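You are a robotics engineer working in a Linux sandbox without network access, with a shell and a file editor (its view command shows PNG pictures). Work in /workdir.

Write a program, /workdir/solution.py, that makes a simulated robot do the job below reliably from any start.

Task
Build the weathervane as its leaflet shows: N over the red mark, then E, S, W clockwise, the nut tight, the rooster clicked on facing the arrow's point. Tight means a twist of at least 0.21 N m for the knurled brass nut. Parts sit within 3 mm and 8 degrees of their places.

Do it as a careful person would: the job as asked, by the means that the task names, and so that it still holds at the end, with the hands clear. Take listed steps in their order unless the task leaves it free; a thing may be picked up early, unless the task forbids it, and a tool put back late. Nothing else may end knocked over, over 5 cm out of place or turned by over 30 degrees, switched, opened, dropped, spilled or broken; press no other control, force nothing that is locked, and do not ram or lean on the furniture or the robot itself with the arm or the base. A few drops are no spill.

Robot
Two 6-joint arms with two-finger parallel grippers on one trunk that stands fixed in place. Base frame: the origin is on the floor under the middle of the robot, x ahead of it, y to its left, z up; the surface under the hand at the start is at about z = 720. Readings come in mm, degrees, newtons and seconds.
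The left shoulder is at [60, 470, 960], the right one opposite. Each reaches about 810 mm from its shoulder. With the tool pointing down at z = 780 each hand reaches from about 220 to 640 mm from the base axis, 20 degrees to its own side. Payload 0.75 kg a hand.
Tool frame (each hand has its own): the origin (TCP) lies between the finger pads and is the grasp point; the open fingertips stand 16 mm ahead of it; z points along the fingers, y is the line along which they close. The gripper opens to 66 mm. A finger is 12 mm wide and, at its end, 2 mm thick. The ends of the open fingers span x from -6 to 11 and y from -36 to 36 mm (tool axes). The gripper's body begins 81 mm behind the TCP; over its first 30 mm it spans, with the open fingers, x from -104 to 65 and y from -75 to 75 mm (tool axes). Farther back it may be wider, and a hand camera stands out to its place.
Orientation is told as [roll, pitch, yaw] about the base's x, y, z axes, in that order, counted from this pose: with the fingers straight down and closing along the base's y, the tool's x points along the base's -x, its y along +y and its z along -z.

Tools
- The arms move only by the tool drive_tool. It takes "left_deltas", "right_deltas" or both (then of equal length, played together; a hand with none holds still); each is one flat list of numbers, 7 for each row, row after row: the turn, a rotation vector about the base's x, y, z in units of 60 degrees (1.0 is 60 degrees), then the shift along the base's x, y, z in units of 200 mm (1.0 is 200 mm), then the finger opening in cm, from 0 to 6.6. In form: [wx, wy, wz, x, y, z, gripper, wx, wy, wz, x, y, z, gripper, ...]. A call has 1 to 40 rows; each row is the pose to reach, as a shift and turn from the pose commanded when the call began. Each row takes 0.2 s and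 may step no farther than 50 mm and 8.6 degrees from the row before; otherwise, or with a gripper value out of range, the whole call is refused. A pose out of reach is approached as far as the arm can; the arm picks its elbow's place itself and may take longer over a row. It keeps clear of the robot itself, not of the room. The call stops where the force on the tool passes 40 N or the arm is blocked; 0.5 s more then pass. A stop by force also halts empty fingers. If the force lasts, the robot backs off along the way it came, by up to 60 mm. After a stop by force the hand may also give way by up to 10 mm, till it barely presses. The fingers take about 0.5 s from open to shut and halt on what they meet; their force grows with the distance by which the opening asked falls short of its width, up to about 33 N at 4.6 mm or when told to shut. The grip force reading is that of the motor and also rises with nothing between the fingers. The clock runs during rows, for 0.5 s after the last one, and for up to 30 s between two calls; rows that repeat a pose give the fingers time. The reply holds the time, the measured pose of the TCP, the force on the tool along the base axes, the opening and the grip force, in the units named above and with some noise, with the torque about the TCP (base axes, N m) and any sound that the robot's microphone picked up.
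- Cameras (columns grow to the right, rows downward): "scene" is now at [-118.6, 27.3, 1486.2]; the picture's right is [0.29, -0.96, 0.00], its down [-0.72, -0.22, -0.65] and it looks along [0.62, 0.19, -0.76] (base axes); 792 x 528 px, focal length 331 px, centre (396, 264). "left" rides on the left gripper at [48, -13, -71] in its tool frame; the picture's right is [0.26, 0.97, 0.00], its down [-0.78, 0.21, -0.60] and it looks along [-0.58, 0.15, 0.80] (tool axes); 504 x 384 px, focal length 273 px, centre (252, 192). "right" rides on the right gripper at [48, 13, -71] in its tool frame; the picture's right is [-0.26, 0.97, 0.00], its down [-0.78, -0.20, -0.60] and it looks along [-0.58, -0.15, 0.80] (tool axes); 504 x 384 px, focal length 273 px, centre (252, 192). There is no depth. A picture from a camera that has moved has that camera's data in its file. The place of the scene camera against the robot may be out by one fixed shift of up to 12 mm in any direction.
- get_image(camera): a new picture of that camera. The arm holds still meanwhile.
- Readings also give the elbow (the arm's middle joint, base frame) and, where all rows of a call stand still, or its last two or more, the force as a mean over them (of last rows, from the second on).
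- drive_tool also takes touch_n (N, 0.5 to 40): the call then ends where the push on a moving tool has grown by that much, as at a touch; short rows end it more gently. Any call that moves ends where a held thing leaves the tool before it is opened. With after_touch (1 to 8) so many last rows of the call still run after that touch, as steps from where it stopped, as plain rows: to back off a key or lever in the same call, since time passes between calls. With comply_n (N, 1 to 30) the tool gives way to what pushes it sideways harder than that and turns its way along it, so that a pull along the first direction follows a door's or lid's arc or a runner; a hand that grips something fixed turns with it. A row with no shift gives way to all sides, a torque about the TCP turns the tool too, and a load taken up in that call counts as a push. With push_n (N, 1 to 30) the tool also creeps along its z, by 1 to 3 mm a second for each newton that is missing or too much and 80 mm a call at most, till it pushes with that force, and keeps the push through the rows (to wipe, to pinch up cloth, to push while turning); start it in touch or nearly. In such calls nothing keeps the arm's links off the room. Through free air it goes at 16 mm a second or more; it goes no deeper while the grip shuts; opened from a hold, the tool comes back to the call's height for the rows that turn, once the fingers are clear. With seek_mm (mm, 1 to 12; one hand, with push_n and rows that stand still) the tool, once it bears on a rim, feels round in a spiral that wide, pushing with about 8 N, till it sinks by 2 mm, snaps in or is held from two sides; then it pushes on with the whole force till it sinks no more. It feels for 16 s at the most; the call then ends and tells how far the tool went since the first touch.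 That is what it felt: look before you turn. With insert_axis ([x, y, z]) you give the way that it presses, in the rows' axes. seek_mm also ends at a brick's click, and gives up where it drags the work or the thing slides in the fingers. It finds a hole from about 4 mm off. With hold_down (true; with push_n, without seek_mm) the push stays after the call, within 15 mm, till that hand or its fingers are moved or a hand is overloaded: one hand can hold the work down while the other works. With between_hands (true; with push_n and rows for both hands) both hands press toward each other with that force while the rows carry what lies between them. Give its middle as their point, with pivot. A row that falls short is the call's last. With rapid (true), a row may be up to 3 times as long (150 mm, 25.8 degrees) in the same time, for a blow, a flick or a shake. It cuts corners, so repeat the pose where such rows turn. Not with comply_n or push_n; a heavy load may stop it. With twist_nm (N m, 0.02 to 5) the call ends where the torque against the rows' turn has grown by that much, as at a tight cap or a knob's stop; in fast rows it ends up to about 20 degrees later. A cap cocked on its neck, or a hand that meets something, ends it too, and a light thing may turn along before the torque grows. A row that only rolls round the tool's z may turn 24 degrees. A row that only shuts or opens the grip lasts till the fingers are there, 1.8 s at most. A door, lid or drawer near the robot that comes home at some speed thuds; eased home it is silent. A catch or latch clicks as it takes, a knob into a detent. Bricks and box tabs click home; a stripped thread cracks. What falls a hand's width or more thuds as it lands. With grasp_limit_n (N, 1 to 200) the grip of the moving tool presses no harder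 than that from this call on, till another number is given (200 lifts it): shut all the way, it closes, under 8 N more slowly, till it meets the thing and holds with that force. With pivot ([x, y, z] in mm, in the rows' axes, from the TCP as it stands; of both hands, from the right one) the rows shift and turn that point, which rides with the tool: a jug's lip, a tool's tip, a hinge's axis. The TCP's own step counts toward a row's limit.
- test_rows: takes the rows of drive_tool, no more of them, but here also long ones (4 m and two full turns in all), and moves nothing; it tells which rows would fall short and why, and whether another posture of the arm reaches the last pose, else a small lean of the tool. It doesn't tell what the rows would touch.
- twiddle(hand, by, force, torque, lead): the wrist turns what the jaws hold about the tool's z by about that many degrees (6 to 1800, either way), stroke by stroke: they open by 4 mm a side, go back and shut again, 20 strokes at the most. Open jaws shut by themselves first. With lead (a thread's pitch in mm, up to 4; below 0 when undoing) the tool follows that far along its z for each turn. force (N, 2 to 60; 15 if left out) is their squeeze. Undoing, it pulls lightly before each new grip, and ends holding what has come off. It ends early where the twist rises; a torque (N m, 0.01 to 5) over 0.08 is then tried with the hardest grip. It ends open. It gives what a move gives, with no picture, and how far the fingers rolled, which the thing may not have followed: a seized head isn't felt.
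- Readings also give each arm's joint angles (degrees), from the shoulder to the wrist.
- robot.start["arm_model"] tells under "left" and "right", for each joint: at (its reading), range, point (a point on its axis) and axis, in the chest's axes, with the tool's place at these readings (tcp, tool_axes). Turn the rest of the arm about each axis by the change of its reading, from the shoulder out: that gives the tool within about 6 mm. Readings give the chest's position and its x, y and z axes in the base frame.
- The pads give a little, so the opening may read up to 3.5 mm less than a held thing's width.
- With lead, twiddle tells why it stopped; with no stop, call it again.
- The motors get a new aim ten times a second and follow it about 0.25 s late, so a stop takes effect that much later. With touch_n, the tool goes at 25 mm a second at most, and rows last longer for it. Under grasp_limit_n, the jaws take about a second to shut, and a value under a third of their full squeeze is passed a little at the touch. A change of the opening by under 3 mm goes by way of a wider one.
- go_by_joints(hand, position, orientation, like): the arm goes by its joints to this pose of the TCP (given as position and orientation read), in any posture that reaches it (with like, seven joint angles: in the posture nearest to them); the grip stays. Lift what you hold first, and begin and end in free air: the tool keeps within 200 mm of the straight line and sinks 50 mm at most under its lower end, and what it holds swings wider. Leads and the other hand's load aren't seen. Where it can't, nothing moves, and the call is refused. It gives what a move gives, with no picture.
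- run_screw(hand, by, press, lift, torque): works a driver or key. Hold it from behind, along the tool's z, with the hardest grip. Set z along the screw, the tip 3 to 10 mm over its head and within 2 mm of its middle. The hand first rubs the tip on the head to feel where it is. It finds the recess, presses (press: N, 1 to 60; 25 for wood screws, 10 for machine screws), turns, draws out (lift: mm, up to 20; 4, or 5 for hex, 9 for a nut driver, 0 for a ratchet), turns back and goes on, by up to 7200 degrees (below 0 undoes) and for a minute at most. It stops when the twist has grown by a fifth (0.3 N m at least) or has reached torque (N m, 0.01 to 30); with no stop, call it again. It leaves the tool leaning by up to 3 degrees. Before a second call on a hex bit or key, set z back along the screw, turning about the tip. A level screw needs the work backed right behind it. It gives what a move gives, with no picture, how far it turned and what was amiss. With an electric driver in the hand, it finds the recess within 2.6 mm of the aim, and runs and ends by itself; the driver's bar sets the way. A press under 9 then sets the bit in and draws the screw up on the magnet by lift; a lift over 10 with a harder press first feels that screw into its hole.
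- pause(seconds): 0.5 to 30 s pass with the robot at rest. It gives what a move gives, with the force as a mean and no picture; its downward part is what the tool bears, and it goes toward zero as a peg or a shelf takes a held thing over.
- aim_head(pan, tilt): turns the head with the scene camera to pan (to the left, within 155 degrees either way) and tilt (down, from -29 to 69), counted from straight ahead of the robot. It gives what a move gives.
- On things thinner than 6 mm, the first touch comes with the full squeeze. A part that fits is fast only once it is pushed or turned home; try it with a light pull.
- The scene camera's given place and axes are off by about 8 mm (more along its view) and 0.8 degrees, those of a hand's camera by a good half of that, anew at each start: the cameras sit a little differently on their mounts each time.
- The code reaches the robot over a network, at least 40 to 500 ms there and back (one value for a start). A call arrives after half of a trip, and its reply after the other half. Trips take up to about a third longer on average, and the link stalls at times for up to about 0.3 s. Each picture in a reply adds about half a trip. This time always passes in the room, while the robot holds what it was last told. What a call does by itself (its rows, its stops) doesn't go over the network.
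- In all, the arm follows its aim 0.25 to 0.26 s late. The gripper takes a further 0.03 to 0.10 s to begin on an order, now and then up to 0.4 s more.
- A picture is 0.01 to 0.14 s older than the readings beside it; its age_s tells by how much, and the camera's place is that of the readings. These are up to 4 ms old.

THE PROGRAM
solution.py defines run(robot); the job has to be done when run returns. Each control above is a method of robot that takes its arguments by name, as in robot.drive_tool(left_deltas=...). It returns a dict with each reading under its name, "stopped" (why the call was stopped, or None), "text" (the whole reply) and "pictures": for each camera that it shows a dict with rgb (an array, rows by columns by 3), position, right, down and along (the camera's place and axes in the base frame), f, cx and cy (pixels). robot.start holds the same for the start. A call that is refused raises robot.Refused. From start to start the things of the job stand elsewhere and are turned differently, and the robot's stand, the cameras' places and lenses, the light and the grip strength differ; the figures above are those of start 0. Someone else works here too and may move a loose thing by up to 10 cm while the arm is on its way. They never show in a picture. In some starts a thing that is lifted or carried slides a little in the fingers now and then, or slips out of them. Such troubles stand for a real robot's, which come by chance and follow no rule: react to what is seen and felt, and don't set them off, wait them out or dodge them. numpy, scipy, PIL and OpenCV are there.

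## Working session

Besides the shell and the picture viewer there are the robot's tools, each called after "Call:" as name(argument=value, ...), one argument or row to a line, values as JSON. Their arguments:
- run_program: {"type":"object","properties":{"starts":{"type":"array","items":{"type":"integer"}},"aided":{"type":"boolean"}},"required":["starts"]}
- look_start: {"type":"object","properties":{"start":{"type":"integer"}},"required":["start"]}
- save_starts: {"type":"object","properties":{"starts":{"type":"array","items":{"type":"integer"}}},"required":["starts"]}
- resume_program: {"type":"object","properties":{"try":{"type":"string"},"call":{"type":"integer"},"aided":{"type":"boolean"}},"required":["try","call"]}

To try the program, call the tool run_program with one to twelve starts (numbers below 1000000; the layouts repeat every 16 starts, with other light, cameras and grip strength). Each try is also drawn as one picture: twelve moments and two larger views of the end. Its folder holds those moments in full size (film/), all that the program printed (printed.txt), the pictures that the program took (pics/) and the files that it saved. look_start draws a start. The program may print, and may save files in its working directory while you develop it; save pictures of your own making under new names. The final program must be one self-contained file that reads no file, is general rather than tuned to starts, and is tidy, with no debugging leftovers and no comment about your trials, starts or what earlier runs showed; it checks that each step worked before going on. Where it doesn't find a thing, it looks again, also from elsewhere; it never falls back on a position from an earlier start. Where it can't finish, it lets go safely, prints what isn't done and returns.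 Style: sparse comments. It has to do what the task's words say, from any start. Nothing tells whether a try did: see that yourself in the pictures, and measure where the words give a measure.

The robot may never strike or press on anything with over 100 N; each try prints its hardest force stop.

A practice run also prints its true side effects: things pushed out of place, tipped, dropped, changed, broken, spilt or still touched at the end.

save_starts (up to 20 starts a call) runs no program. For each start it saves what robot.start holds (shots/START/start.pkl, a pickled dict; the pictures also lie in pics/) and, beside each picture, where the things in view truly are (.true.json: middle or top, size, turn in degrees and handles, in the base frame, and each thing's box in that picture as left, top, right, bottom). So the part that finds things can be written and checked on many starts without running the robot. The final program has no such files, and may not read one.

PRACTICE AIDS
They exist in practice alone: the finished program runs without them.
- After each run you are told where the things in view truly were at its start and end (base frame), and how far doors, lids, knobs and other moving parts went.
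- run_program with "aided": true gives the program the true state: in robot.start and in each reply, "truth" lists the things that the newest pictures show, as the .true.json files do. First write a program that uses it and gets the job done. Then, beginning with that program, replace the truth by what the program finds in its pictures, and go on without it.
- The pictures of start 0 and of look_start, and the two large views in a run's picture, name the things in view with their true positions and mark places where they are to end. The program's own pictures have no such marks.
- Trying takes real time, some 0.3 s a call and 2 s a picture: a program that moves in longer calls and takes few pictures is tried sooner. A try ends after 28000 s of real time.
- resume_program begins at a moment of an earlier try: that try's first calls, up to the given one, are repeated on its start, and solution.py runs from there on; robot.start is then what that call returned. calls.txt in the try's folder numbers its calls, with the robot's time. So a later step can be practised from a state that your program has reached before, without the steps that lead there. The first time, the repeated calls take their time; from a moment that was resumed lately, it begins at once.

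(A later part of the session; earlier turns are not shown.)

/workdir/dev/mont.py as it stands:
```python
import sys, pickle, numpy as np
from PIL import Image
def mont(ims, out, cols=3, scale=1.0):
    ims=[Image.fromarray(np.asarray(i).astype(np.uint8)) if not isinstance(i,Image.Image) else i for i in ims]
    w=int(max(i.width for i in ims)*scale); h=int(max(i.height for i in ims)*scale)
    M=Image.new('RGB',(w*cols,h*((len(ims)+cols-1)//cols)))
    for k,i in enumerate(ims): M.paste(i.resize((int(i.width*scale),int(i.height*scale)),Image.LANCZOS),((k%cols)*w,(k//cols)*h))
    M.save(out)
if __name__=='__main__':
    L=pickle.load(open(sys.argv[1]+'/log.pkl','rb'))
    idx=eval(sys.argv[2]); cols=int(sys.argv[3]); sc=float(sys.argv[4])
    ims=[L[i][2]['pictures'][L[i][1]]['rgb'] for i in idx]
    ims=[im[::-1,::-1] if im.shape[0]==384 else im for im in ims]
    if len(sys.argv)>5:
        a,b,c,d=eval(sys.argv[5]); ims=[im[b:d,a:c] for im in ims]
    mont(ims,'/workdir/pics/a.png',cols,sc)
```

```bash
cd /workdir; head -12 runs/004_start0/printed.txt; python3 dev/mont.py runs/004_start0 "range(8)" 4 1.0
```

```text
t 2.6 right cmd [ 450. -400. 1000.] err [-0.7  1.5 -2.6] aerr [0.3 1.2 0.6] F [12.8, 4.4, 2.2] open 66.1 J [18.8, -8.5, 0.0, 118.5, -25.0, 43.1, 45.6] 
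t 5.8 right cmd [ 781.4 -419.8  923. ] err [-22.4   3.8   6.2] aerr [ 0.7 -0.5  0.7] F [-3.3, 0.3, 2.0] open 66.1 J [7.4, 64.5, 0.0, 14.7, -11.6, 67.5, 21.1] 
t 7.6 right cmd [ 739.1 -499.   923. ] err [-25.    2.1 -22.4] aerr [0.6 2.4 0.7] F [29.2, 0.7, -1.1] open 66.1 J [-0.4, 45.4, 0.0, 56.0, -8.6, 47.1, 16.0] 
t 9.6 right cmd [ 692.1 -587.   923. ] err [-23.8   2.2 -18.1] aerr [1.1 2.2 0.7] F [23.6, -3.5, -1.1] open 66.1 J [-10.6, 36.5, 0.0, 71.5, -0.6, 39.5, 2.2] 
t 11.3 right cmd [ 662.9 -594.   851.8] err [-24.4   2.9  -7. ] aerr [1.1 1.3 0.8] F [14.5, -2.0, -1.7] open 66.1 J [-12.0, 36.1, 0.0, 85.3, 1.1, 25.2, -0.4] 
t 13.0 right cmd [ 644.5 -584.1  785.3] err [-22.5  -0.9   8.9] aerr [ 0.8 -0.3  0.6] F [4.3, -2.7, 4.2] open 66.1 J [-11.6, 38.8, 0.0, 92.7, 0.7, 13.4, 0.4] 
t 14.8 right cmd [ 682.1 -513.7  785.3] err [-27.9  -0.7   3. ] aerr [0.7 0.4 0.6] F [-17.0, -0.9, 4.1] open 66.1 J [-2.6, 43.1, 0.0, 85.2, -16.2, 18.4, 23.8] 
t 16.8 right cmd [ 738.5 -408.1  785.3] err [-25.7  -1.3   0.1] aerr [0.5 0.5 0.6] F [-22.2, -4.6, 2.5] open 66.1 J [8.8, 55.0, 0.0, 61.3, -21.4, 32.9, 36.1] 
t 18.5 right cmd [ 759.6 -419.4  861.3] err [-28.4   1.8 -21.4] aerr [0.3 2.3 0.7] F [-10.6, -1.3, -5.2] open 66.1 J [7.7, 55.2, 0.0, 49.1, -15.2, 45.7, 27.5] 
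t 21.7 right cmd [ 450. -400. 1000.] err [-19.    0.4   2.1] aerr [0.3 0.5 0.6] F [12.1, 2.3, 1.5] open 66.1 J [19.8, -12.4, 0.0, 121.6, -25.6, 43.6, 46.7] 
t 23.9 right cmd [ 380. -200.  950.] err [-23.1  -3.4   7.2] aerr [ 0.2 -0.3 -0.2] F [-9.8, -9.7, -3.8] open 66.1 J [42.0, 10.0, 0.0, 97.0, -0.1, 72.6, 42.2] 
t 26.5 right cmd [316.9 -69.9 781. ] err [-23.6  -5.7   6.9] aerr [ 0.   0.3 -0.2] F [-7.4, -12.7, 3.2] open 66.1 J [59.3, 35.1, 0.0, 92.6, 0.4, 52.4, 44.2] 
```

View /workdir/pics/a.png

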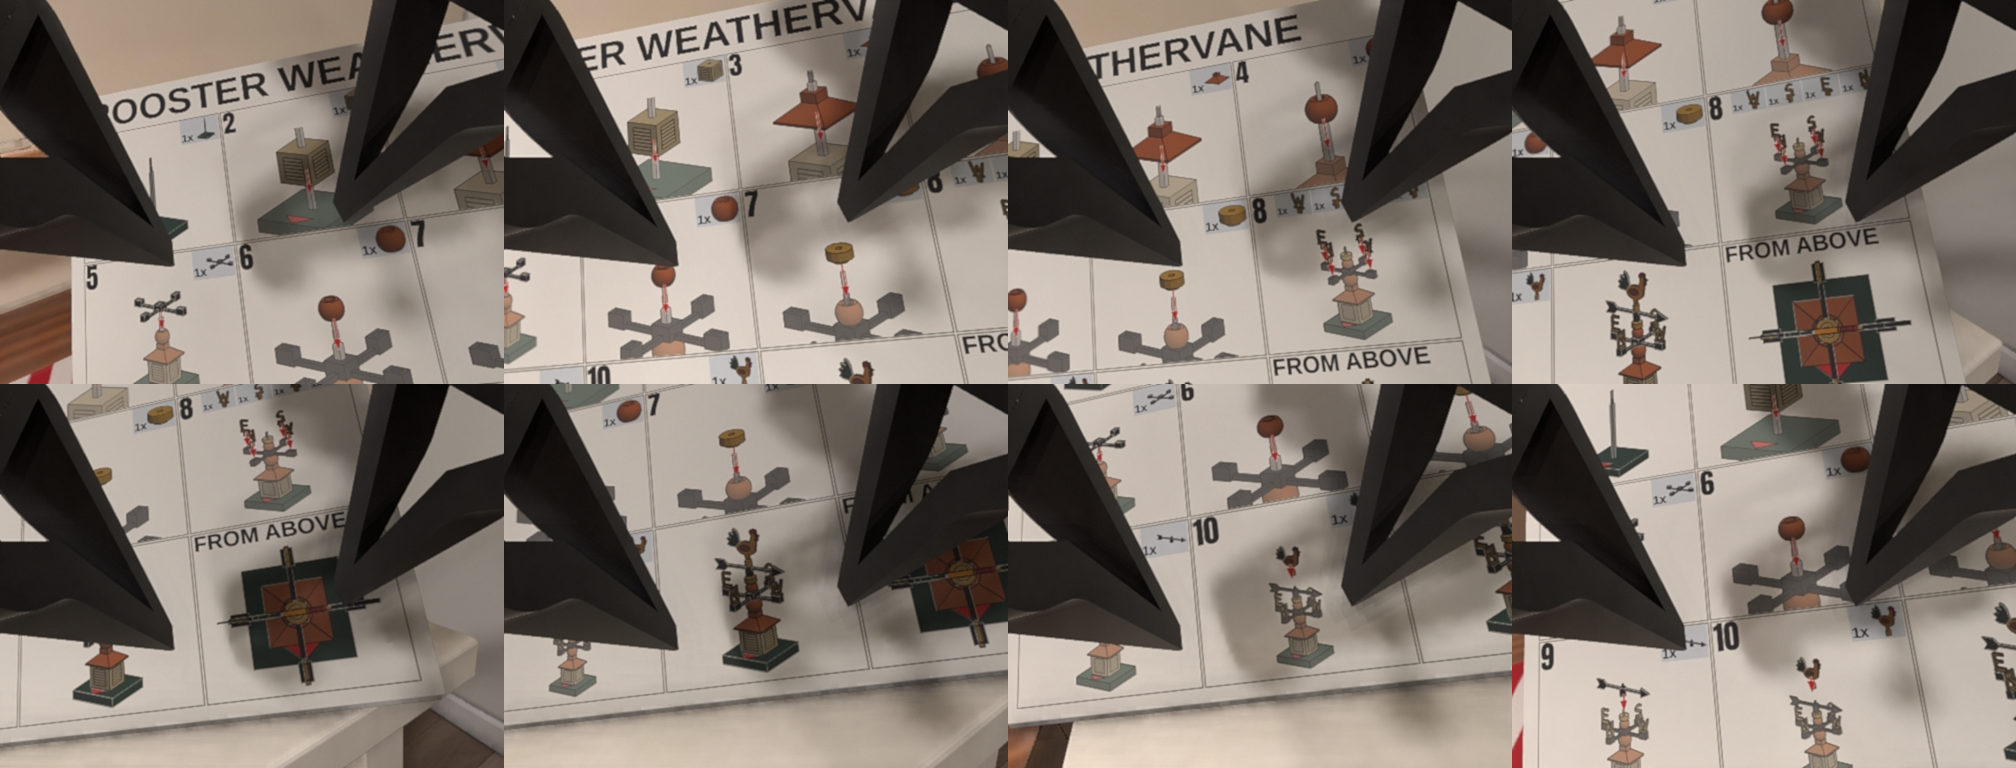

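```bash
cd /workdir; python3 -c "
import sys; sys.path.insert(0,'dev')
from mont import *
L=pickle.load(open('runs/004_start0/log.pkl','rb'))
g=lambda i:L[i][2]['pictures'][L[i][1]]['rgb'][::-1,::-1]
def c(i,x,y,s=75):
    a=g(i)[y-s:y+s,x-s:x+s].astype(float); return np.clip((a/255)**0.7*290,0,255)
mont([c(0,305,170),c(2,335,285),c(5,250,215),c(4,300,230)],'pics/b.png',4,3.2)
"; python3 dev/mont.py runs/004_start0 "range(8,23)" 4 1.0
```

```text
(no output)
```

View /workdir/pics/b.png

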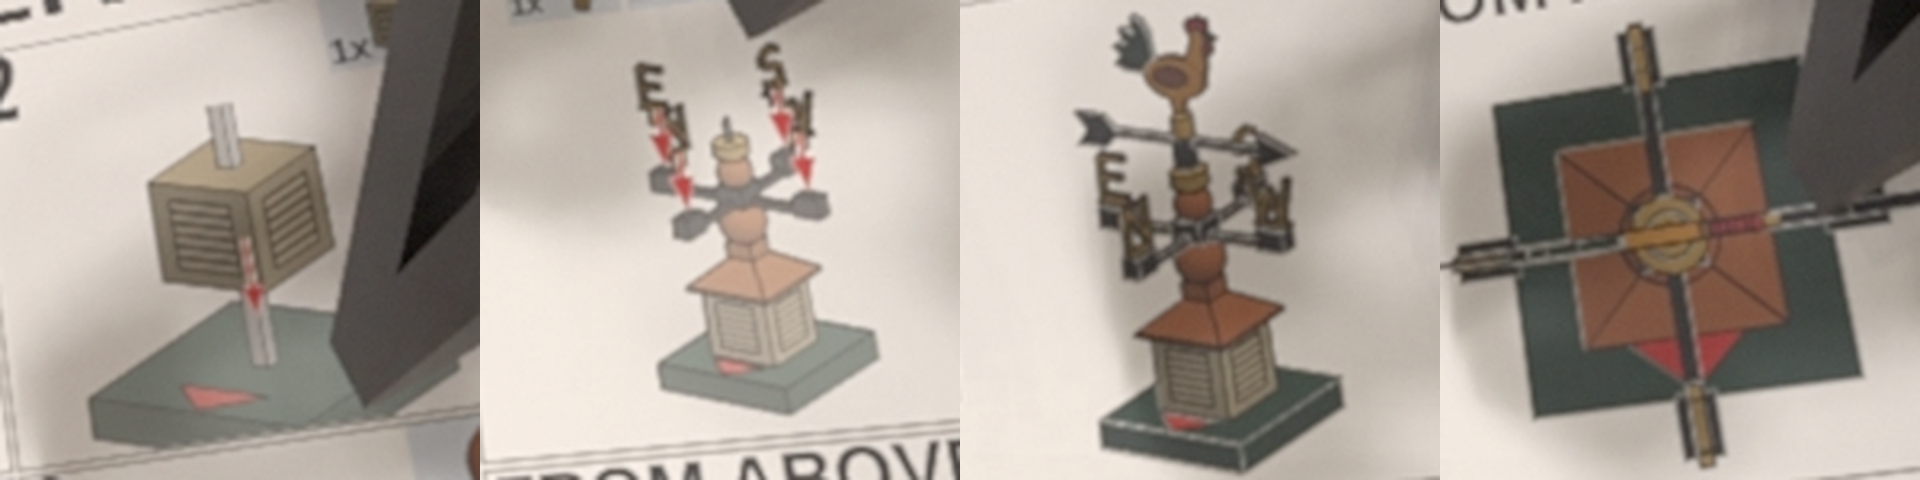

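View /workdir/pics/a.png

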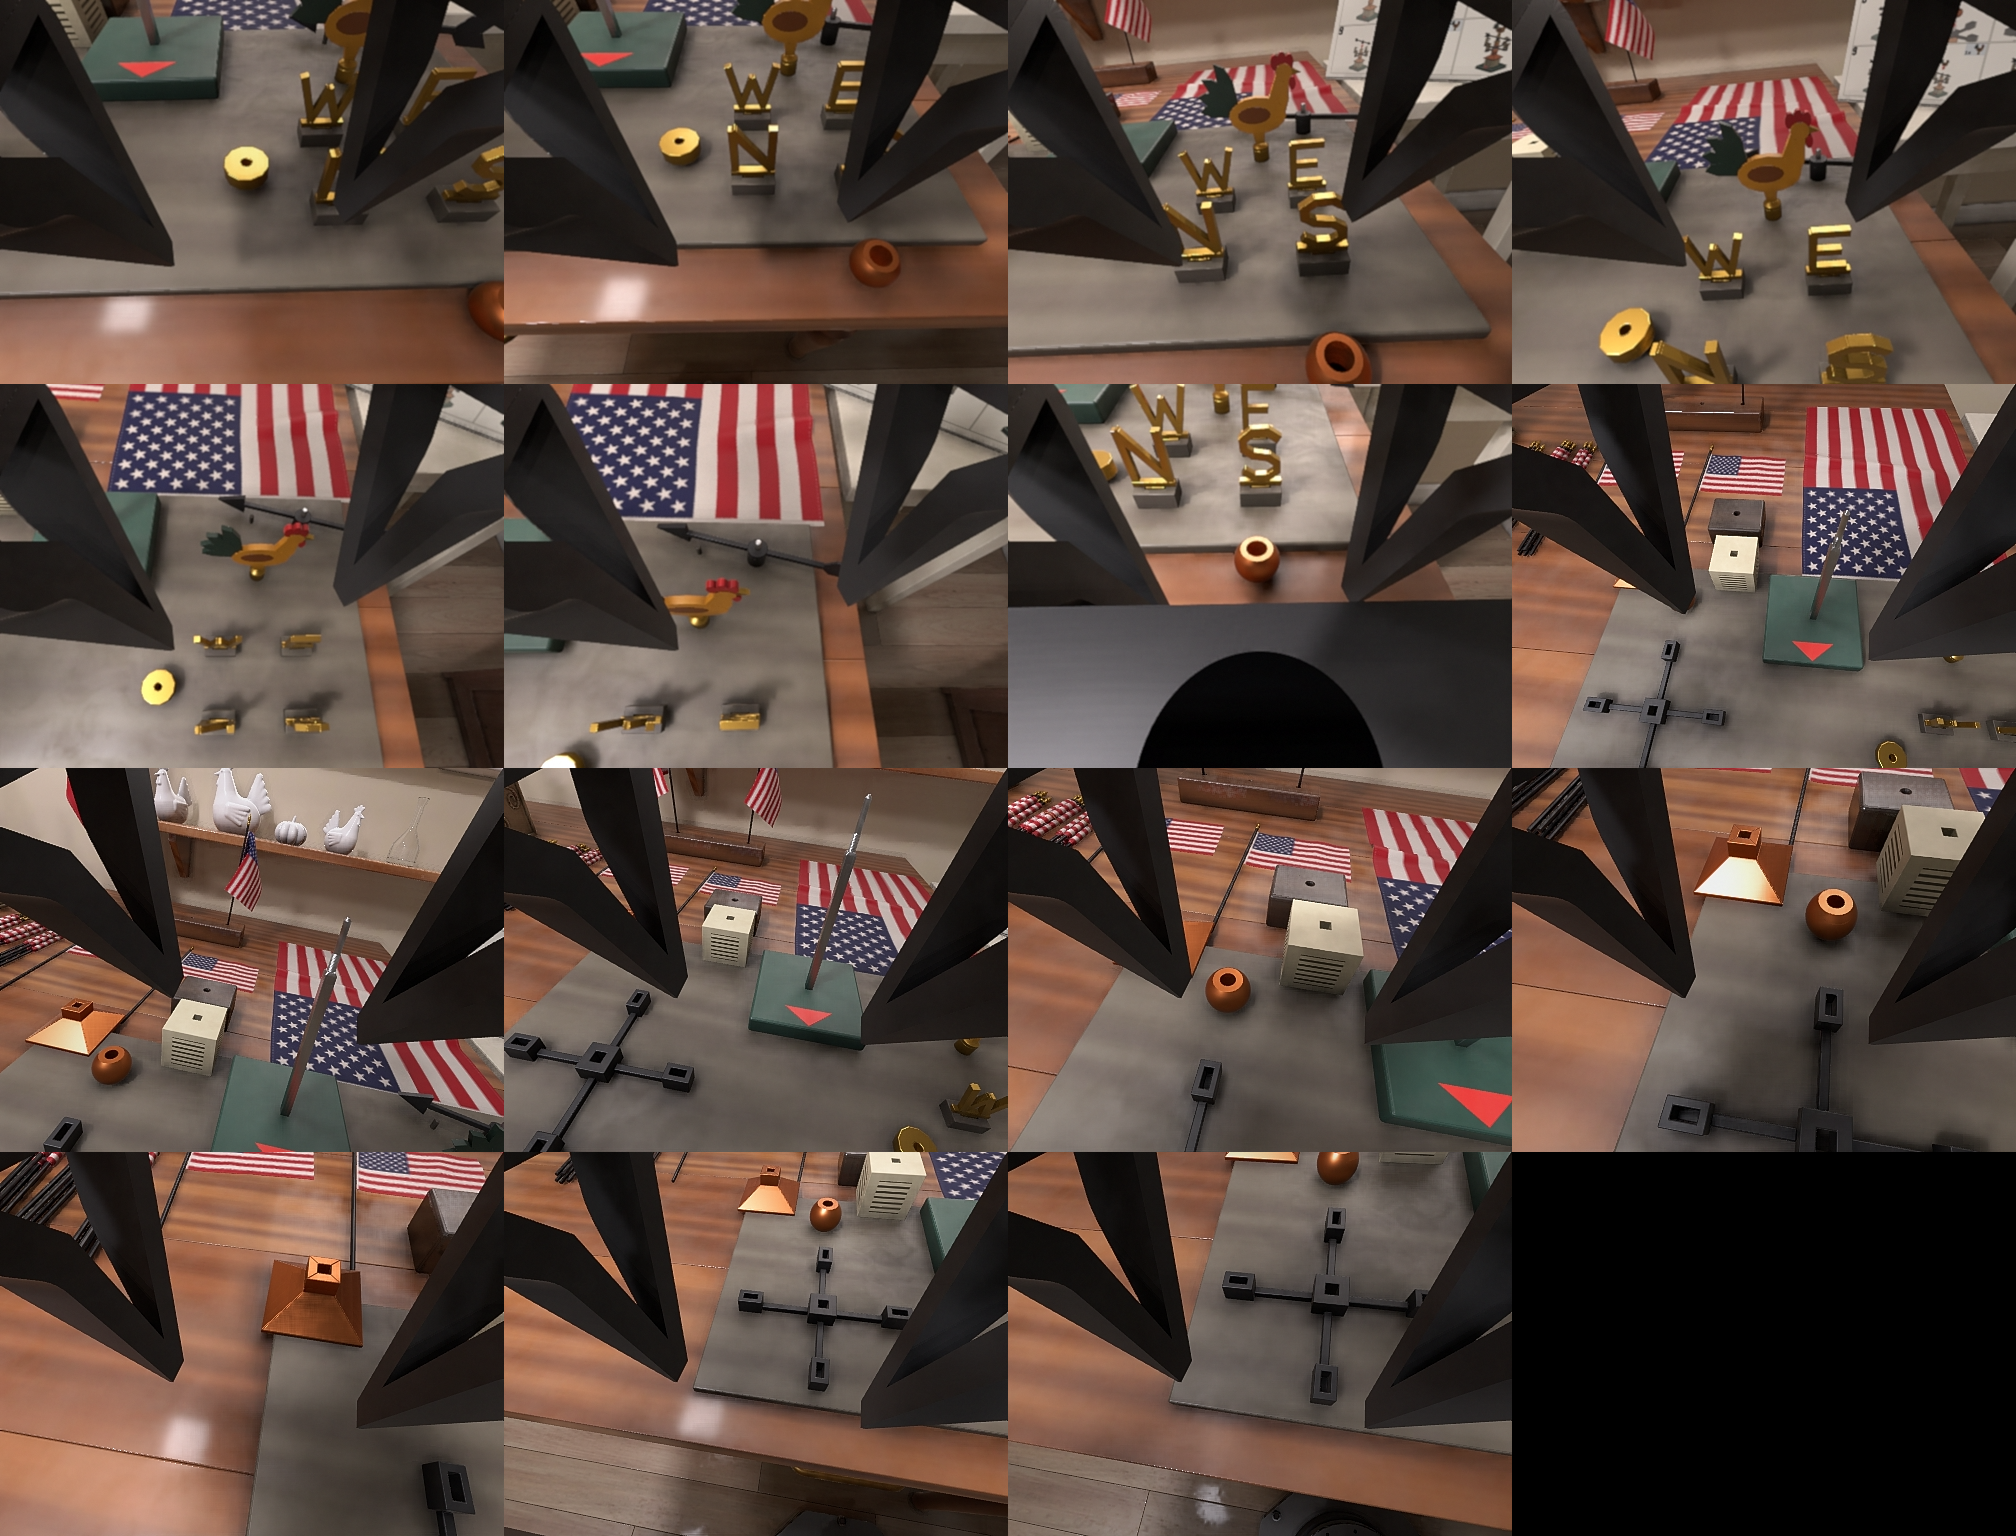

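```bash
cd /workdir/dev
cat > xlib.py <<'EOF'
import numpy as np, pickle, time
from scipy.spatial.transform import Rotation as Rot
R0 = np.diag([-1.0, 1.0, -1.0])
def rpy(r, p, y):
    return Rot.from_euler('xyz', [r, p, y], degrees=True).as_matrix() @ R0
def to_rpy(R):
    return Rot.from_matrix(R @ R0).as_euler('xyz', degrees=True)
def rv(v):
    return Rot.from_rotvec(np.asarray(v, float), degrees=True).as_matrix()
def lg(R):
    return Rot.from_matrix(R).as_rotvec(degrees=True)
def rx(a): return rv([a,0,0])
def ry(a): return rv([0,a,0])
def rz(a): return rv([0,0,a])
CAMP = {'left': np.array([48., -13, -71]), 'right': np.array([48., 13, -71])}
CAMR = {'left': np.array([[.26, .97, 0], [-.78, .21, -.6], [-.58, .15, .8]]).T,
        'right': np.array([[-.26, .97, 0], [-.78, -.2, -.6], [-.58, -.15, .8]]).T}
SH = {'left': np.array([60., 470, 960]), 'right': np.array([60., -470, 960])}
SG = {'left': np.array([-1., 1, 1, -1, 1, -1]), 'right': np.ones(6)}
LO = np.array([-175., -104, 14, -175, -105, -175]); HI = np.array([175., 70, 178, 175, 126, 175])
TOOL = np.array([[0., 0, 1], [0, 1, 0], [-1, 0, 0]]); LT = 199.8
def fk(h, q):
    A = rz(q[0]) @ ry(q[1]); p = SH[h] + A @ [60, 0, 300]
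    A = A @ ry(q[2] - 90); p = p + A @ [300, 0, 0]
    A = A @ rx(q[3]) @ ry(q[4]) @ rx(q[5])
    return p + A @ [LT, 0, 0], A @ TOOL
def ik(h, p, R, near=None):
    w = np.asarray(p) - R[:, 2] * LT - SH[h]
    r = np.hypot(w[0], w[1]); d = np.hypot(r, w[2]); U = np.hypot(60, 300); a0 = np.degrees(np.arctan2(60, 300))
    c = (d * d - U * U - 9e4) / (600 * U)
    if abs(c) > 1: return None
    e = np.arccos(c)
    q0 = np.degrees(np.arctan2(w[1], w[0]))
    q1 = np.degrees(np.arctan2(r, w[2]) - np.arctan2(300 * np.sin(e), U + 300 * c)) - a0
    q2 = np.degrees(e) + a0
    M = (rz(q0) @ ry(q1 + q2 - 90)).T @ R @ TOOL.T
    a, b, g = Rot.from_matrix(M).as_euler('XYX', degrees=True)
    wrap = lambda v: (v + 180) % 360 - 180
    S = [np.array([q0, q1, q2, a, b, g]), np.array([q0, q1, q2, wrap(a + 180), -b, wrap(g + 180)])]
    S = [q for q in S if (q >= LO).all() and (q <= HI).all()]
    if not S: return None
    return min(S, key=lambda q: np.abs(q - near)[3:].sum() if near is not None else abs(q[3]))
def tool(az, tilt, roll=0):
    return rz(az) @ ry(-tilt) @ rz(roll) @ R0
class X:
    def __init__(s, robot):
        s.r = robot; s.last = robot.start; s.log = []; s.moves = []
        s.cmd = {h: (np.array(s.last[h + '_position']), rpy(0,0,0)) for h in ('left', 'right')}
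        s.qc = {h: ik(h, *s.cmd[h]) for h in s.cmd}
        s.grip = {h: 6.6 for h in ('left', 'right')}
    def pose(s, h):
        return np.array(s.last[h + '_position']), rpy(*s.last[h + '_orientation'])
    def q(s, h):
        return np.delete(s.last[h + '_joint angles'], 2) * SG[h]
    def send(s, h, path, g=None, quiet=True, **kw):
        if g is not None: s.grip[h] = g
        for k in range(0, len(path), 40):
            p0, Rc = s.cmd[h]; out = []
            for p, R in path[k:k+40]: out += list(lg(R @ Rc.T) / 60) + list((p - p0) / 200) + [s.grip[h]]
            rep = s.r.drive_tool(**{h + '_deltas': [float(v) for v in out]}, **kw)
            s.last = rep; s.cmd[h] = (p, R)
        q0 = s.qc[h]; s.qc[h] = ik(h, p, R, s.q(h))
        s.moves.append((h, q0, s.qc[h], {k: v for k, v in rep.items() if k not in ('pictures', 'truth')}))
        if not quiet or rep['stopped']:
            pm, Rm = s.pose(h)
            print('t %.1f' % rep['t'], h, 'cmd', np.round(p, 1), 'err', np.round(pm - p, 1), 'aerr', np.round(lg(Rm @ R.T), 1),
                  'F', rep[h + '_force'], 'open', rep[h + '_opening'], 'J', rep[h + '_joint angles'], rep['stopped'] or '')
        return rep
    def movej(s, h, q, g=None, hold=0, step=30, **kw):
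        q0 = s.qc[h]; P = [fk(h, q0 + (q - q0) * t) for t in np.linspace(0, 1, 11)]
        n = max(max(np.linalg.norm(a[0] - b[0]) / step, np.linalg.norm(lg(a[1] @ b[1].T)) / 7) for a, b in zip(P, P[1:])) * 10
        n = int(max(1, np.ceil(n), np.abs(q - q0).max() / 10))
        return s.send(h, [fk(h, q0 + (q - q0) * min(1, i / n)) for i in range(1, n + 1 + hold)], g, **kw)
    def move(s, h, p=None, R=None, g=None, step=30, hold=0, **kw):
        p0, Rc = s.cmd[h]
        p = p0 if p is None else np.asarray(p, float); R = Rc if R is None else R
        assert ik(h, p, R) is not None
        w = lg(R @ Rc.T); n = int(max(1, np.ceil(np.linalg.norm(p - p0) / step), np.ceil(np.linalg.norm(w) / 7)))
        return s.send(h, [(p0 + (p - p0) * min(1, i / n), rv(w * min(1, i / n)) @ Rc) for i in range(1, n + 1 + hold)], g, **kw)
    def shot(s, cam, tag=''):
        rep = s.r.get_image(camera=cam); s.last = rep
        s.log.append((tag, cam, rep)); return rep
    def lookq(s, h, target, R, dist):
        return ik(h, np.asarray(target, float) - R @ CAMR[h][:, 2] * dist - R @ CAMP[h], R, s.qc[h])
    def save(s):
        pickle.dump(s.log, open('log.pkl', 'wb')); pickle.dump(s.moves, open('moves.pkl', 'wb'))
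EOF
cat > e1.py <<'EOF'
def run(robot):
    x = X(robot); rng = np.random.default_rng(1)
    T = {t['name']: np.array(t['centre']) for t in robot.start['truth']['things']} if isinstance(robot.start['truth'], dict) else {t['name']: np.array(t['centre']) for t in robot.start['truth']}
    B = T['weathervane base']
    home = {h: np.array([sg*25., -15, 95, 0, 90, sg*25]) for h, sg in (('left', -1), ('right', 1))}
    x.movej('right', home['right'], quiet=False)
    for h in ('left', 'right'):
        n = 0; sg = -1 if h == 'left' else 1
        while n < 30:
            R = tool(sg * 45 + rng.uniform(-25, 25), rng.uniform(-5, 35), rng.uniform(-70, 70))
            q = x.lookq(h, [B[0] + rng.uniform(-50, 50), B[1] + rng.uniform(-50, 50), 770], R, rng.uniform(260, 400))
            if q is None or q[4] < 20 or q[2] < 30: continue
            ok = True
            for t in np.linspace(0, 1, 12):
                p, Rr = fk(h, x.qc[h] + (q - x.qc[h]) * t)
                if p[2] < 860 or p[0] < 270 or (p[2] < 960 and np.linalg.norm((p - B)[:2]) < 90) or (p[2] < 900 and np.linalg.norm((p - B)[:2]) < 130): ok = False
            if not ok: continue
            x.movej(h, q, hold=2); x.shot(h, 'cal'); n += 1
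        x.movej(h, home[h], quiet=False)
    x.shot('scene')
    x.save()
EOF
cat xlib.py e1.py > ../solution.py; python3 -c "
from xlib import *
L=pickle.load(open('../runs/004_start0/log.pkl','rb'))
print(type(L[0][2]['truth']))
for t,c,r in L[::4]:
    q=np.delete(r[c+'_joint angles'],2)*SG[c]
    p,R=fk(c,q); print(np.round(p-r[c+'_position'],1),np.round(lg(R@rpy(*r[c+'_orientation']).T),2), np.round(ik(c,r[c+'_position'],rpy(*r[c+'_orientation']))-q,2))
    P=r['pictures'][c]; Rm=rpy(*r[c+'_orientation'])
    print('   ',np.round(Rm.T@(P['position']-r[c+'_position']),2), np.round(Rm.T@P['right'],4), np.round(Rm.T@P['along'],4))
"
```

```text
<class 'list'>
Traceback (most recent call last):
  File "<string>", line 6, in <module>
    q=np.delete(r[c+'_joint angles'],2)*SG[c]
                ~^^^^^^^^^^^^^^^^^^^
KeyError: 'right_joint angles'
```

Call:
run_program(
  starts=[0,7,8],
  aided=true,
)

```text
start 0: the program ran to its end; ended at 170 s after 124 calls; force stops 0; side effects: none; picture: runs/005_start0/film.png
truly, at the start (base frame, mm): weathervane base middle [490.0, 10.0, 831.0], turned -90.0 degrees; louvred cupola middle [555.0, 114.0, 755.0], turned 0.0 degrees; copper roof middle [555.0, 253.0, 746.0], turned -91.0 degrees; large copper ball middle [504.0, 182.0, 743.0], turned -177.0 degrees; compass cross middle [370.0, 180.0, 737.0], turned -90.0 degrees; small copper ball middle [267.0, -187.0, 730.0], turned -33.0 degrees; north letter middle [323.0, -120.0, 754.0], turned -90.0 degrees; east letter middle [385.0, -190.0, 754.0], turned -90.0 degrees; south letter middle [323.0, -190.0, 754.0], turned -90.0 degrees; west letter middle [385.0, -120.0, 754.0], turned -90.0 degrees; vane arrow middle [519.0, -204.0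, 746.0], turned 76.0 degrees; knurled brass nut middle [351.0, -69.0, 736.0], turned -78.0 degrees; painted rooster middle [460.0, -149.0, 777.0], turned -90.0 degrees; grey parts board middle [420.0, 10.0, 730.0], turned -90.0 degrees
truly, at the end (base frame, mm): weathervane base middle [490.0, 10.0, 831.0], turned -90.0 degrees; louvred cupola middle [555.0, 114.0, 755.0], turned 0.0 degrees; copper roof middle [555.0, 253.0, 746.0], turned -91.0 degrees; large copper ball middle [504.0, 182.0, 743.0], turned -177.0 degrees; compass cross middle [370.0, 180.0, 737.0], turned -90.0 degrees; small copper ball middle [267.0, -187.0, 730.0], turned -33.0 degrees; north letter middle [323.0, -120.0, 754.0], turned -90.0 degrees; east letter middle [385.0, -190.0, 754.0], turned -90.0 degrees; south letter middle [323.0, -190.0, 754.0], turned -90.0 degrees; west letter middle [385.0, -120.0, 754.0], turned -90.0 degrees; vane arrow middle [519.0, -204.0, 746.0], turned 76.0 degrees; knurled brass nut middle [351.0, -69.0, 736.0], turned -78.0 degrees; painted rooster middle [460.0, -149.0, 777.0], turned -90.0 degrees; long-staffed vintage flag cloth middle [624.0, 555.0, 1067.0]
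truly, parts that move: table tool drawer slides from 0 (shut) to 300 (open) mm: 0 at the start, 0 to 0 on the way, 0 at the end
t 2.2 right cmd [ 341.4 -338.8 1120.6] err [3.  3.4 0.5] aerr [-0.6  1.1  0.1] F [10.5, 5.2, 9.2] open 66.1 J [25.4, -13.4, 0.0, 93.2, -0.1, 91.3, 25.3] 
t 90.1 left cmd [ 341.4  338.8 1120.6] err [ 2.4 -1.2 -3.5] aerr [ 0.5  1.7 -0.7] F [-1.4, -0.8, -10.5] open 66.0 J [24.7, -13.4, 0.0, 94.0, 0.4, 91.1, 24.1] 
t 170.1 right cmd [ 341.4 -338.8 1120.6] err [3.1 2.7 0.4] aerr [-0.5  1.2  0.6] F [10.9, 4.9, 8.4] open 66.1 J [25.1, -13.4, 0.0, 93.3, 0.1, 91.3, 24.5]

start 7: the program ran to its end; ended at 184 s after 124 calls; force stops 0; side effects: none; picture: runs/005_start7/film.png
truly, at the start (base frame, mm): weathervane base middle [490.0, 10.0, 831.0], turned -90.0 degrees; louvred cupola middle [507.0, 219.0, 755.0], turned 83.0 degrees; copper roof middle [604.0, 239.0, 743.0], turned 30.0 degrees; large copper ball middle [537.0, 107.0, 743.0], turned 159.0 degrees; compass cross middle [370.0, 180.0, 737.0], turned -90.0 degrees; small copper ball middle [266.0, -248.0, 730.0], turned 42.0 degrees; north letter middle [323.0, -120.0, 754.0], turned -90.0 degrees; east letter middle [385.0, -190.0, 754.0], turned -90.0 degrees; south letter middle [323.0, -190.0, 754.0], turned -90.0 degrees; west letter middle [385.0, -120.0, 754.0], turned -90.0 degrees; vane arrow middle [531.0, -177.0, 746.0], turned 94.0 degrees; knurled brass nut middle [452.0, -283.0, 727.0], turned -173.0 degrees; painted rooster middle [460.0, -149.0, 777.0], turned -90.0 degrees; grey parts board middle [420.0, 10.0, 730.0], turned -90.0 degrees; single flag base middle [640.0, 125.0, 741.0], turned -90.0 degrees
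truly, at the end (base frame, mm): weathervane base middle [490.0, 10.0, 831.0], turned -90.0 degrees; louvred cupola middle [507.0, 219.0, 755.0], turned 83.0 degrees; copper roof middle [604.0, 239.0, 743.0], turned 30.0 degrees; large copper ball middle [537.0, 107.0, 743.0], turned 159.0 degrees; compass cross middle [370.0, 180.0, 737.0], turned -90.0 degrees; small copper ball middle [266.0, -248.0, 730.0], turned 42.0 degrees; north letter middle [323.0, -120.0, 754.0], turned -90.0 degrees; east letter middle [385.0, -190.0, 754.0], turned -90.0 degrees; south letter middle [323.0, -190.0, 754.0], turned -90.0 degrees; west letter middle [385.0, -120.0, 754.0], turned -90.0 degrees; vane arrow middle [531.0, -177.0, 746.0], turned 94.0 degrees; knurled brass nut middle [452.0, -283.0, 727.0], turned -173.0 degrees; painted rooster middle [460.0, -149.0, 777.0], turned -90.0 degrees; long-staffed vintage flag cloth middle [624.0, 555.0, 1067.0]
truly, parts that move: table tool drawer slides from 0 (shut) to 300 (open) mm: 0 at the start, 0 to 0 on the way, 0 at the end
t 2.1 right cmd [ 341.4 -338.8 1120.6] err [4.1 3.9 1.5] aerr [-0.3  0.7  0.4] F [10.2, 6.0, 7.2] open 65.9 J [25.3, -13.4, 0.0, 93.1, 0.1, 91.0, 24.9] 
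t 96.3 left cmd [ 341.4  338.8 1120.6] err [ 2.5  0.2 -4.3] aerr [ 0.8  1.8 -0.6] F [1.2, -0.8, -7.5] open 66.0 J [24.7, -13.4, 0.0, 94.1, 0.2, 91.2, 24.0] 
t 183.2 right cmd [ 341.4 -338.8 1120.6] err [ 1.6  3.8 -0. ] aerr [-0.4  1.1  0.7] F [9.6, 6.0, 7.9] open 65.9 J [25.3, -13.6, 0.0, 93.6, 0.2, 91.1, 24.6]

start 8: the program ran to its end; ended at 188 s after 124 calls; force stops 0; side effects: none; picture: runs/005_start8/film.png
truly, at the start (base frame, mm): weathervane base middle [481.0, 12.0, 831.0], turned -89.0 degrees; louvred cupola middle [498.0, 132.0, 755.0], turned -89.0 degrees; copper roof middle [555.0, 237.0, 745.0], turned 166.0 degrees; large copper ball middle [572.0, 135.0, 734.0], turned 172.0 degrees; compass cross middle [357.0, 179.0, 737.0], turned -89.0 degrees; small copper ball middle [495.0, -95.0, 739.0], turned -163.0 degrees; north letter middle [317.0, -122.0, 754.0], turned -89.0 degrees; east letter middle [381.0, -191.0, 754.0], turned -89.0 degrees; south letter middle [319.0, -192.0, 754.0], turned -89.0 degrees; west letter middle [379.0, -121.0, 754.0], turned -89.0 degrees; vane arrow middle [290.0, -130.0, 746.0], turned 89.0 degrees; knurled brass nut middle [356.0, 26.0, 736.0], turned -47.0 degrees; painted rooster middle [455.0, -148.0, 777.0], turned -89.0 degrees; grey parts board middle [411.0, 10.0, 730.0], turned -89.0 degrees; single flag base middle [640.0, 125.0, 741.0], turned -90.0 degrees
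truly, at the end (base frame, mm): weathervane base middle [481.0, 12.0, 831.0], turned -89.0 degrees; louvred cupola middle [498.0, 132.0, 755.0], turned -89.0 degrees; copper roof middle [555.0, 237.0, 745.0], turned 166.0 degrees; large copper ball middle [572.0, 135.0, 734.0], turned 172.0 degrees; compass cross middle [357.0, 179.0, 737.0], turned -89.0 degrees; small copper ball middle [495.0, -95.0, 739.0], turned -163.0 degrees; north letter middle [317.0, -122.0, 754.0], turned -89.0 degrees; east letter middle [381.0, -191.0, 754.0], turned -89.0 degrees; south letter middle [319.0, -192.0, 754.0], turned -89.0 degrees; west letter middle [379.0, -121.0, 754.0], turned -89.0 degrees; vane arrow middle [290.0, -130.0, 746.0], turned 89.0 degrees; knurled brass nut middle [356.0, 26.0, 736.0], turned -47.0 degrees; painted rooster middle [455.0, -148.0, 777.0], turned -89.0 degrees; long-staffed vintage flag cloth middle [624.0, 555.0, 1067.0]
truly, parts that move: table tool drawer slides from 0 (shut) to 300 (open) mm: 0 at the start, 0 to 0 on the way, 0 at the end
t 2.5 right cmd [ 341.4 -338.8 1120.6] err [2.6 3.4 0.4] aerr [-0.4  1.2 -0.1] F [9.8, 5.8, 5.8] open 65.9 J [25.3, -13.4, 0.0, 93.2, 0.1, 91.4, 25.3] 
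t 99.4 left cmd [ 341.4  338.8 1120.6] err [ 6.3 -3.2  2.2] aerr [0.3 0.7 0.2] F [10.9, -6.9, 5.9] open 65.9 J [25.0, -13.1, 0.0, 92.6, 0.1, 91.2, 25.2] 
t 187.7 right cmd [ 341.4 -338.8 1120.6] err [2.1 2.8 1.4] aerr [-0.3  1.1  0.2] F [9.0, 5.3, 6.5] open 65.9 J [25.2, -13.5, 0.0, 93.2, 0.2, 91.5, 25.0]
```

```bash
cd /workdir/dev; cat > a1.py <<'EOF'
from xlib import *
np.set_printoptions(precision=2,suppress=True,linewidth=160)
for s in (0,7,8):
  M=pickle.load(open(f'../runs/005_start{s}/moves.pkl','rb'))
  L=pickle.load(open(f'../runs/005_start{s}/log.pkl','rb'))
  if s==0: print(L[0][2].keys())
  for h in ('left','right'):
    E=[];D=[];Q=[];K=[]
    for hh,q0,q1,r in M:
        if hh!=h: continue
        q=np.delete(r[h+'_joint angles'],2)*SG[h]
        qi=ik(h,r[h+'_position'],rpy(*r[h+'_orientation']),q)
        K.append(qi-q);E.append(qi-q1);D.append(q1-q0);Q.append(q1)
    E,D,Q,K=map(np.array,(E,D,Q,K))
    print(s,h,'ik-q',K.mean(0),K.std(0))
    r=np.radians
    for j in range(6):
        m=np.abs(D[:,j])>2
        A=np.c_[np.ones(len(E)),np.sign(D[:,j])][m]
        c=np.linalg.lstsq(A,E[m,j],rcond=None)[0]
        print('   j',j,c,'res %.2f'%np.std(E[m,j]-A@c),end='')
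    print()
    if s==0 and h=='left':
        import matplotlib; matplotlib.use('Agg'); import matplotlib.pyplot as plt
        f,ax=plt.subplots(2,3,figsize=(12,6))
        for j in range(6): ax.flat[j].plot(D[:,j],E[:,j],'.')
        plt.savefig('../pics/a.png')
EOF
python3 a1.py; python3 -c "import matplotlib; print(matplotlib.__version__)"; pip list 2>/dev/null; which gcc cc clang
```

```text
dict_keys(['stopped', 'text', 'taken', 'truth', 'pictures'])
0 left ik-q [ 0.   -0.12  0.15 -0.   -0.06 -0.05] [0.04 0.05 0.07 0.07 0.06 0.08]
   j 0 [ 0.24 -0.07] res 0.13   j 1 [ 0.49 -0.74] res 0.50   j 2 [-0.49 -0.24] res 0.69   j 3 [-0.51 -0.15] res 0.36   j 4 [ 1.46 -0.29] res 0.76   j 5 [ 0.62 -0.31] res 0.41Traceback (most recent call last):
  File "/workdir/dev/a1.py", line 24, in <module>
    import matplotlib; matplotlib.use('Agg'); import matplotlib.pyplot as plt
    ^^^^^^^^^^^^^^^^^
ModuleNotFoundError: No module named 'matplotlib'
Traceback (most recent call last):
  File "<string>", line 1, in <module>
    import matplotlib; print(matplotlib.__version__)
    ^^^^^^^^^^^^^^^^^
ModuleNotFoundError: No module named 'matplotlib'
which: no gcc in (/usr/local/sbin:/usr/local/bin:/usr/sbin:/usr/bin:/sbin:/bin)
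which: no cc in (/usr/local/sbin:/usr/local/bin:/usr/sbin:/usr/bin:/sbin:/bin)
which: no clang in (/usr/local/sbin:/usr/local/bin:/usr/sbin:/usr/bin:/sbin:/bin)
```

```bash
cd /workdir/dev; cat > plot.py <<'EOF'
import cv2, numpy as np
COL=[(200,0,0),(0,130,0),(0,0,220),(200,0,200),(0,160,160),(0,0,0)]
def panel(series,title='',w=400,h=280,line=False):
    im=np.full((h,w,3),255,np.uint8)
    X=np.concatenate([np.asarray(s[0],float) for s in series]);Y=np.concatenate([np.asarray(s[1],float) for s in series])
    x0,x1,y0,y1=X.min(),X.max()+1e-9,Y.min(),Y.max()+1e-9
    f=lambda x,y:(int(45+(x-x0)/(x1-x0)*(w-55)),int(h-20-(y-y0)/(y1-y0)*(h-40)))
    for t in np.linspace(0,1,5):
        y=y0+t*(y1-y0); cv2.line(im,f(x0,y),f(x1,y),(225,225,225)); cv2.putText(im,'%.3g'%y,(0,f(x0,y)[1]+4),0,.38,(0,0,0))
        x=x0+t*(x1-x0); cv2.line(im,f(x,y0),f(x,y1),(225,225,225)); cv2.putText(im,'%.3g'%x,(f(x,y0)[0]-18,h-5),0,.38,(0,0,0))
    for k,(xs,ys) in enumerate(series):
        P=[f(x,y) for x,y in zip(xs,ys)]
        for p in P: cv2.circle(im,p,2,COL[k%6],-1)
        if line: cv2.polylines(im,[np.array(P)],False,COL[k%6])
    cv2.putText(im,title,(50,13),0,.45,(0,0,0)); return im
def grid(ps,cols,out='/workdir/pics/a.png'):
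    while len(ps)%cols: ps.append(ps[0]*0+255)
    cv2.imwrite(out,np.vstack([np.hstack(ps[i:i+cols]) for i in range(0,len(ps),cols)]))
EOF
cat > e1.py <<'EOF'
def run(robot):
    x = X(robot); h='left'
    x.movej('right', np.array([25., -15, 95, 0, 90, 25]))
    q = np.array([-35., 25, 65, 0, 75, -20])
    x.movej(h, q, hold=3)
    for i in range(3): x.movej(h, q, hold=5)
    seq = list(np.arange(0, 3.01, .25)) + list(np.arange(2.75, -3.01, -.25)) + list(np.arange(-2.75, 0.01, .25))
    for a in seq: x.movej(h, q + a, hold=1)
    for i in range(3): x.movej(h, q, hold=10)
    for amp in (3, -3, 3, -3):
        x.send(h, [fk(h, q + amp * t) for t in np.linspace(0.1, 1, 10)] + [fk(h, q + amp * t) for t in np.linspace(.9, 0, 10)])
    for amp in (3, -3):
        x.send(h, [fk(h, q + amp * (1 - t) * np.cos(t * 2 * np.pi * 6)) for t in np.linspace(0, 1, 37)])
    x.save()
EOF
cat xlib.py e1.py > ../solution.py
```

```text
(no output)
```

Call:
run_program(
  starts=[0],
)

```text
start 0: the program crashed; ended at 87 s after 62 calls; force stops 0; side effects: none; picture: runs/006_start0/film.png
truly, at the start (base frame, mm): weathervane base middle [490.0, 10.0, 831.0], turned -90.0 degrees; louvred cupola middle [555.0, 114.0, 755.0], turned 0.0 degrees; copper roof middle [555.0, 253.0, 746.0], turned -91.0 degrees; large copper ball middle [504.0, 182.0, 743.0], turned -177.0 degrees; compass cross middle [370.0, 180.0, 737.0], turned -90.0 degrees; small copper ball middle [267.0, -187.0, 730.0], turned -33.0 degrees; north letter middle [323.0, -120.0, 754.0], turned -90.0 degrees; east letter middle [385.0, -190.0, 754.0], turned -90.0 degrees; south letter middle [323.0, -190.0, 754.0], turned -90.0 degrees; west letter middle [385.0, -120.0, 754.0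], turned -90.0 degrees; vane arrow middle [519.0, -204.0, 746.0], turned 76.0 degrees; knurled brass nut middle [351.0, -69.0, 736.0], turned -78.0 degrees; painted rooster middle [460.0, -149.0, 777.0], turned -90.0 degrees; grey parts board middle [420.0, 10.0, 730.0], turned -90.0 degrees
truly, at the end (base frame, mm): weathervane base middle [490.0, 10.0, 831.0], turned -90.0 degrees; louvred cupola middle [555.0, 114.0, 755.0], turned 0.0 degrees; copper roof middle [555.0, 253.0, 746.0], turned -91.0 degrees; large copper ball middle [504.0, 182.0, 743.0], turned -177.0 degrees; compass cross middle [370.0, 180.0, 737.0], turned -90.0 degrees; small copper ball middle [267.0, -187.0, 730.0], turned -33.0 degrees; north letter middle [323.0, -120.0, 754.0], turned -90.0 degrees; east letter middle [385.0, -190.0, 754.0], turned -90.0 degrees; south letter middle [323.0, -190.0, 754.0], turned -90.0 degrees; west letter middle [385.0, -120.0, 754.0], turned -90.0 degrees; vane arrow middle [519.0, -204.0, 746.0], turned 76.0 degrees; knurled brass nut middle [351.0, -69.0, 736.0], turned -78.0 degrees; painted rooster middle [460.0, -149.0, 777.0], turned -90.0 degrees; single flag base middle [640.0, 125.0, 741.0], turned -90.0 degrees; grey parts board middle [420.0, 10.0, 730.0], turned -90.0 degrees; small navy stick flag middle [722.0, 215.0, 723.0], turned -92.0 degrees
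Traceback (most recent call last):
  File "solution.py", line 99, in run
    x.send(h, [fk(h, q + amp * (1 - t) * np.cos(t * 2 * np.pi * 6)) for t in np.linspace(0, 1, 37)])
    ~~~~~~^^^^^^^^^^^^^^^^^^^^^^^^^^^^^^^^^^^^^^^^^^^^^^^^^^^^^^^^^^^^^^^^^^^^^^^^^^^^^^^^^^^^^^^^^^
  File "solution.py", line 60, in send
    rep = s.r.drive_tool(**{h + '_deltas': [float(v) for v in out]}, **kw)
Refused: row 1 steps farther than a row can; nothing moved
```

```bash
cd /workdir/dev; cat > a1.py <<'EOF'
from xlib import *; from plot import *; import glob
np.set_printoptions(precision=2,suppress=True,linewidth=160)
M=pickle.load(open(sorted(glob.glob('../runs/*/moves.pkl'))[-1],'rb'))[1:]
h='left'
C=np.array([m[2] for m in M]); Q=np.array([ik(h,m[3][h+'_position'],rpy(*m[3][h+'_orientation']),m[2]) for m in M])
print((Q-C)[:4]); print((Q-C)[-9:]); print([m[3][h+'_force'] for m in M[-9:]])
grid([panel([((C-C[0])[3:-9,j],(Q-C[0])[3:-9,j])],'j%d'%j,line=True) for j in range(6)],3)
EOF
python3 a1.py
```

```text
[[ 0.11  1.21 -1.06 -0.4   2.63  0.21]
 [ 0.31  0.14 -1.22 -0.17  1.16  0.29]
 [ 0.33  1.34 -1.68 -0.59  2.64  0.6 ]
 [ 0.09  0.16 -0.88  0.    0.91  0.27]]
[[-63.9  -34.35   0.9   -5.41  37.47  34.88]
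 [-52.58 -27.01 -24.37 -39.6   62.63  60.43]
 [-61.86 -64.02  55.06  -2.95   4.56  70.74]
 [-66.03 -32.67   2.35  -3.45  28.66  22.53]
 [-66.13 -59.8   49.68  -0.83  -3.03   3.2 ]
 [-76.87 -36.25  24.89  -0.66   0.12 -18.84]
 [-71.44 -27.9  -12.67   7.89  45.56  -1.69]
 [-90.27 -51.3   47.03  -0.05  -4.01 -74.61]
 [-49.75   0.71  -1.71  -0.18   1.3  -50.04]]
[[1.4, -0.5, 0.3], [1.8, -0.7, 0.3], [1.5, -1.5, -0.1], [2.1, -0.7, 0.1], [1.1, -1.1, 0.2], [1.2, -1.0, 0.1], [2.1, -0.3, 0.3], [1.5, -0.2, -0.1], [1.7, -0.4, -0.5]]
```

View /workdir/pics/a.png

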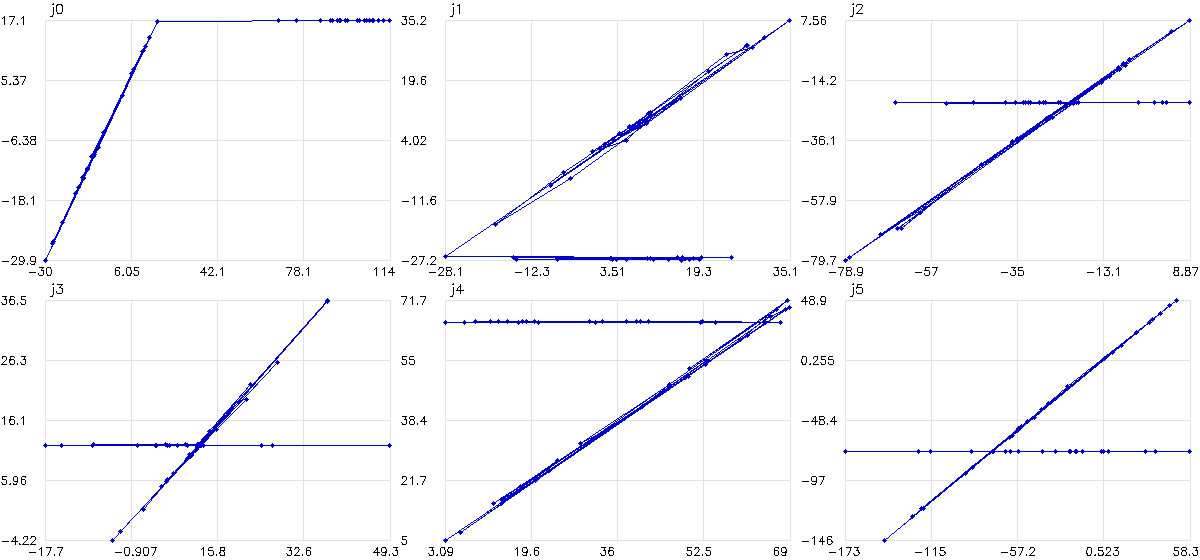

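```bash
cd /workdir/dev; sed -i 's/for amp in (3, -3):/for amp in (1.5, -1.5):/' e1.py; cat xlib.py e1.py > ../solution.py
```

```text
(no output)
```

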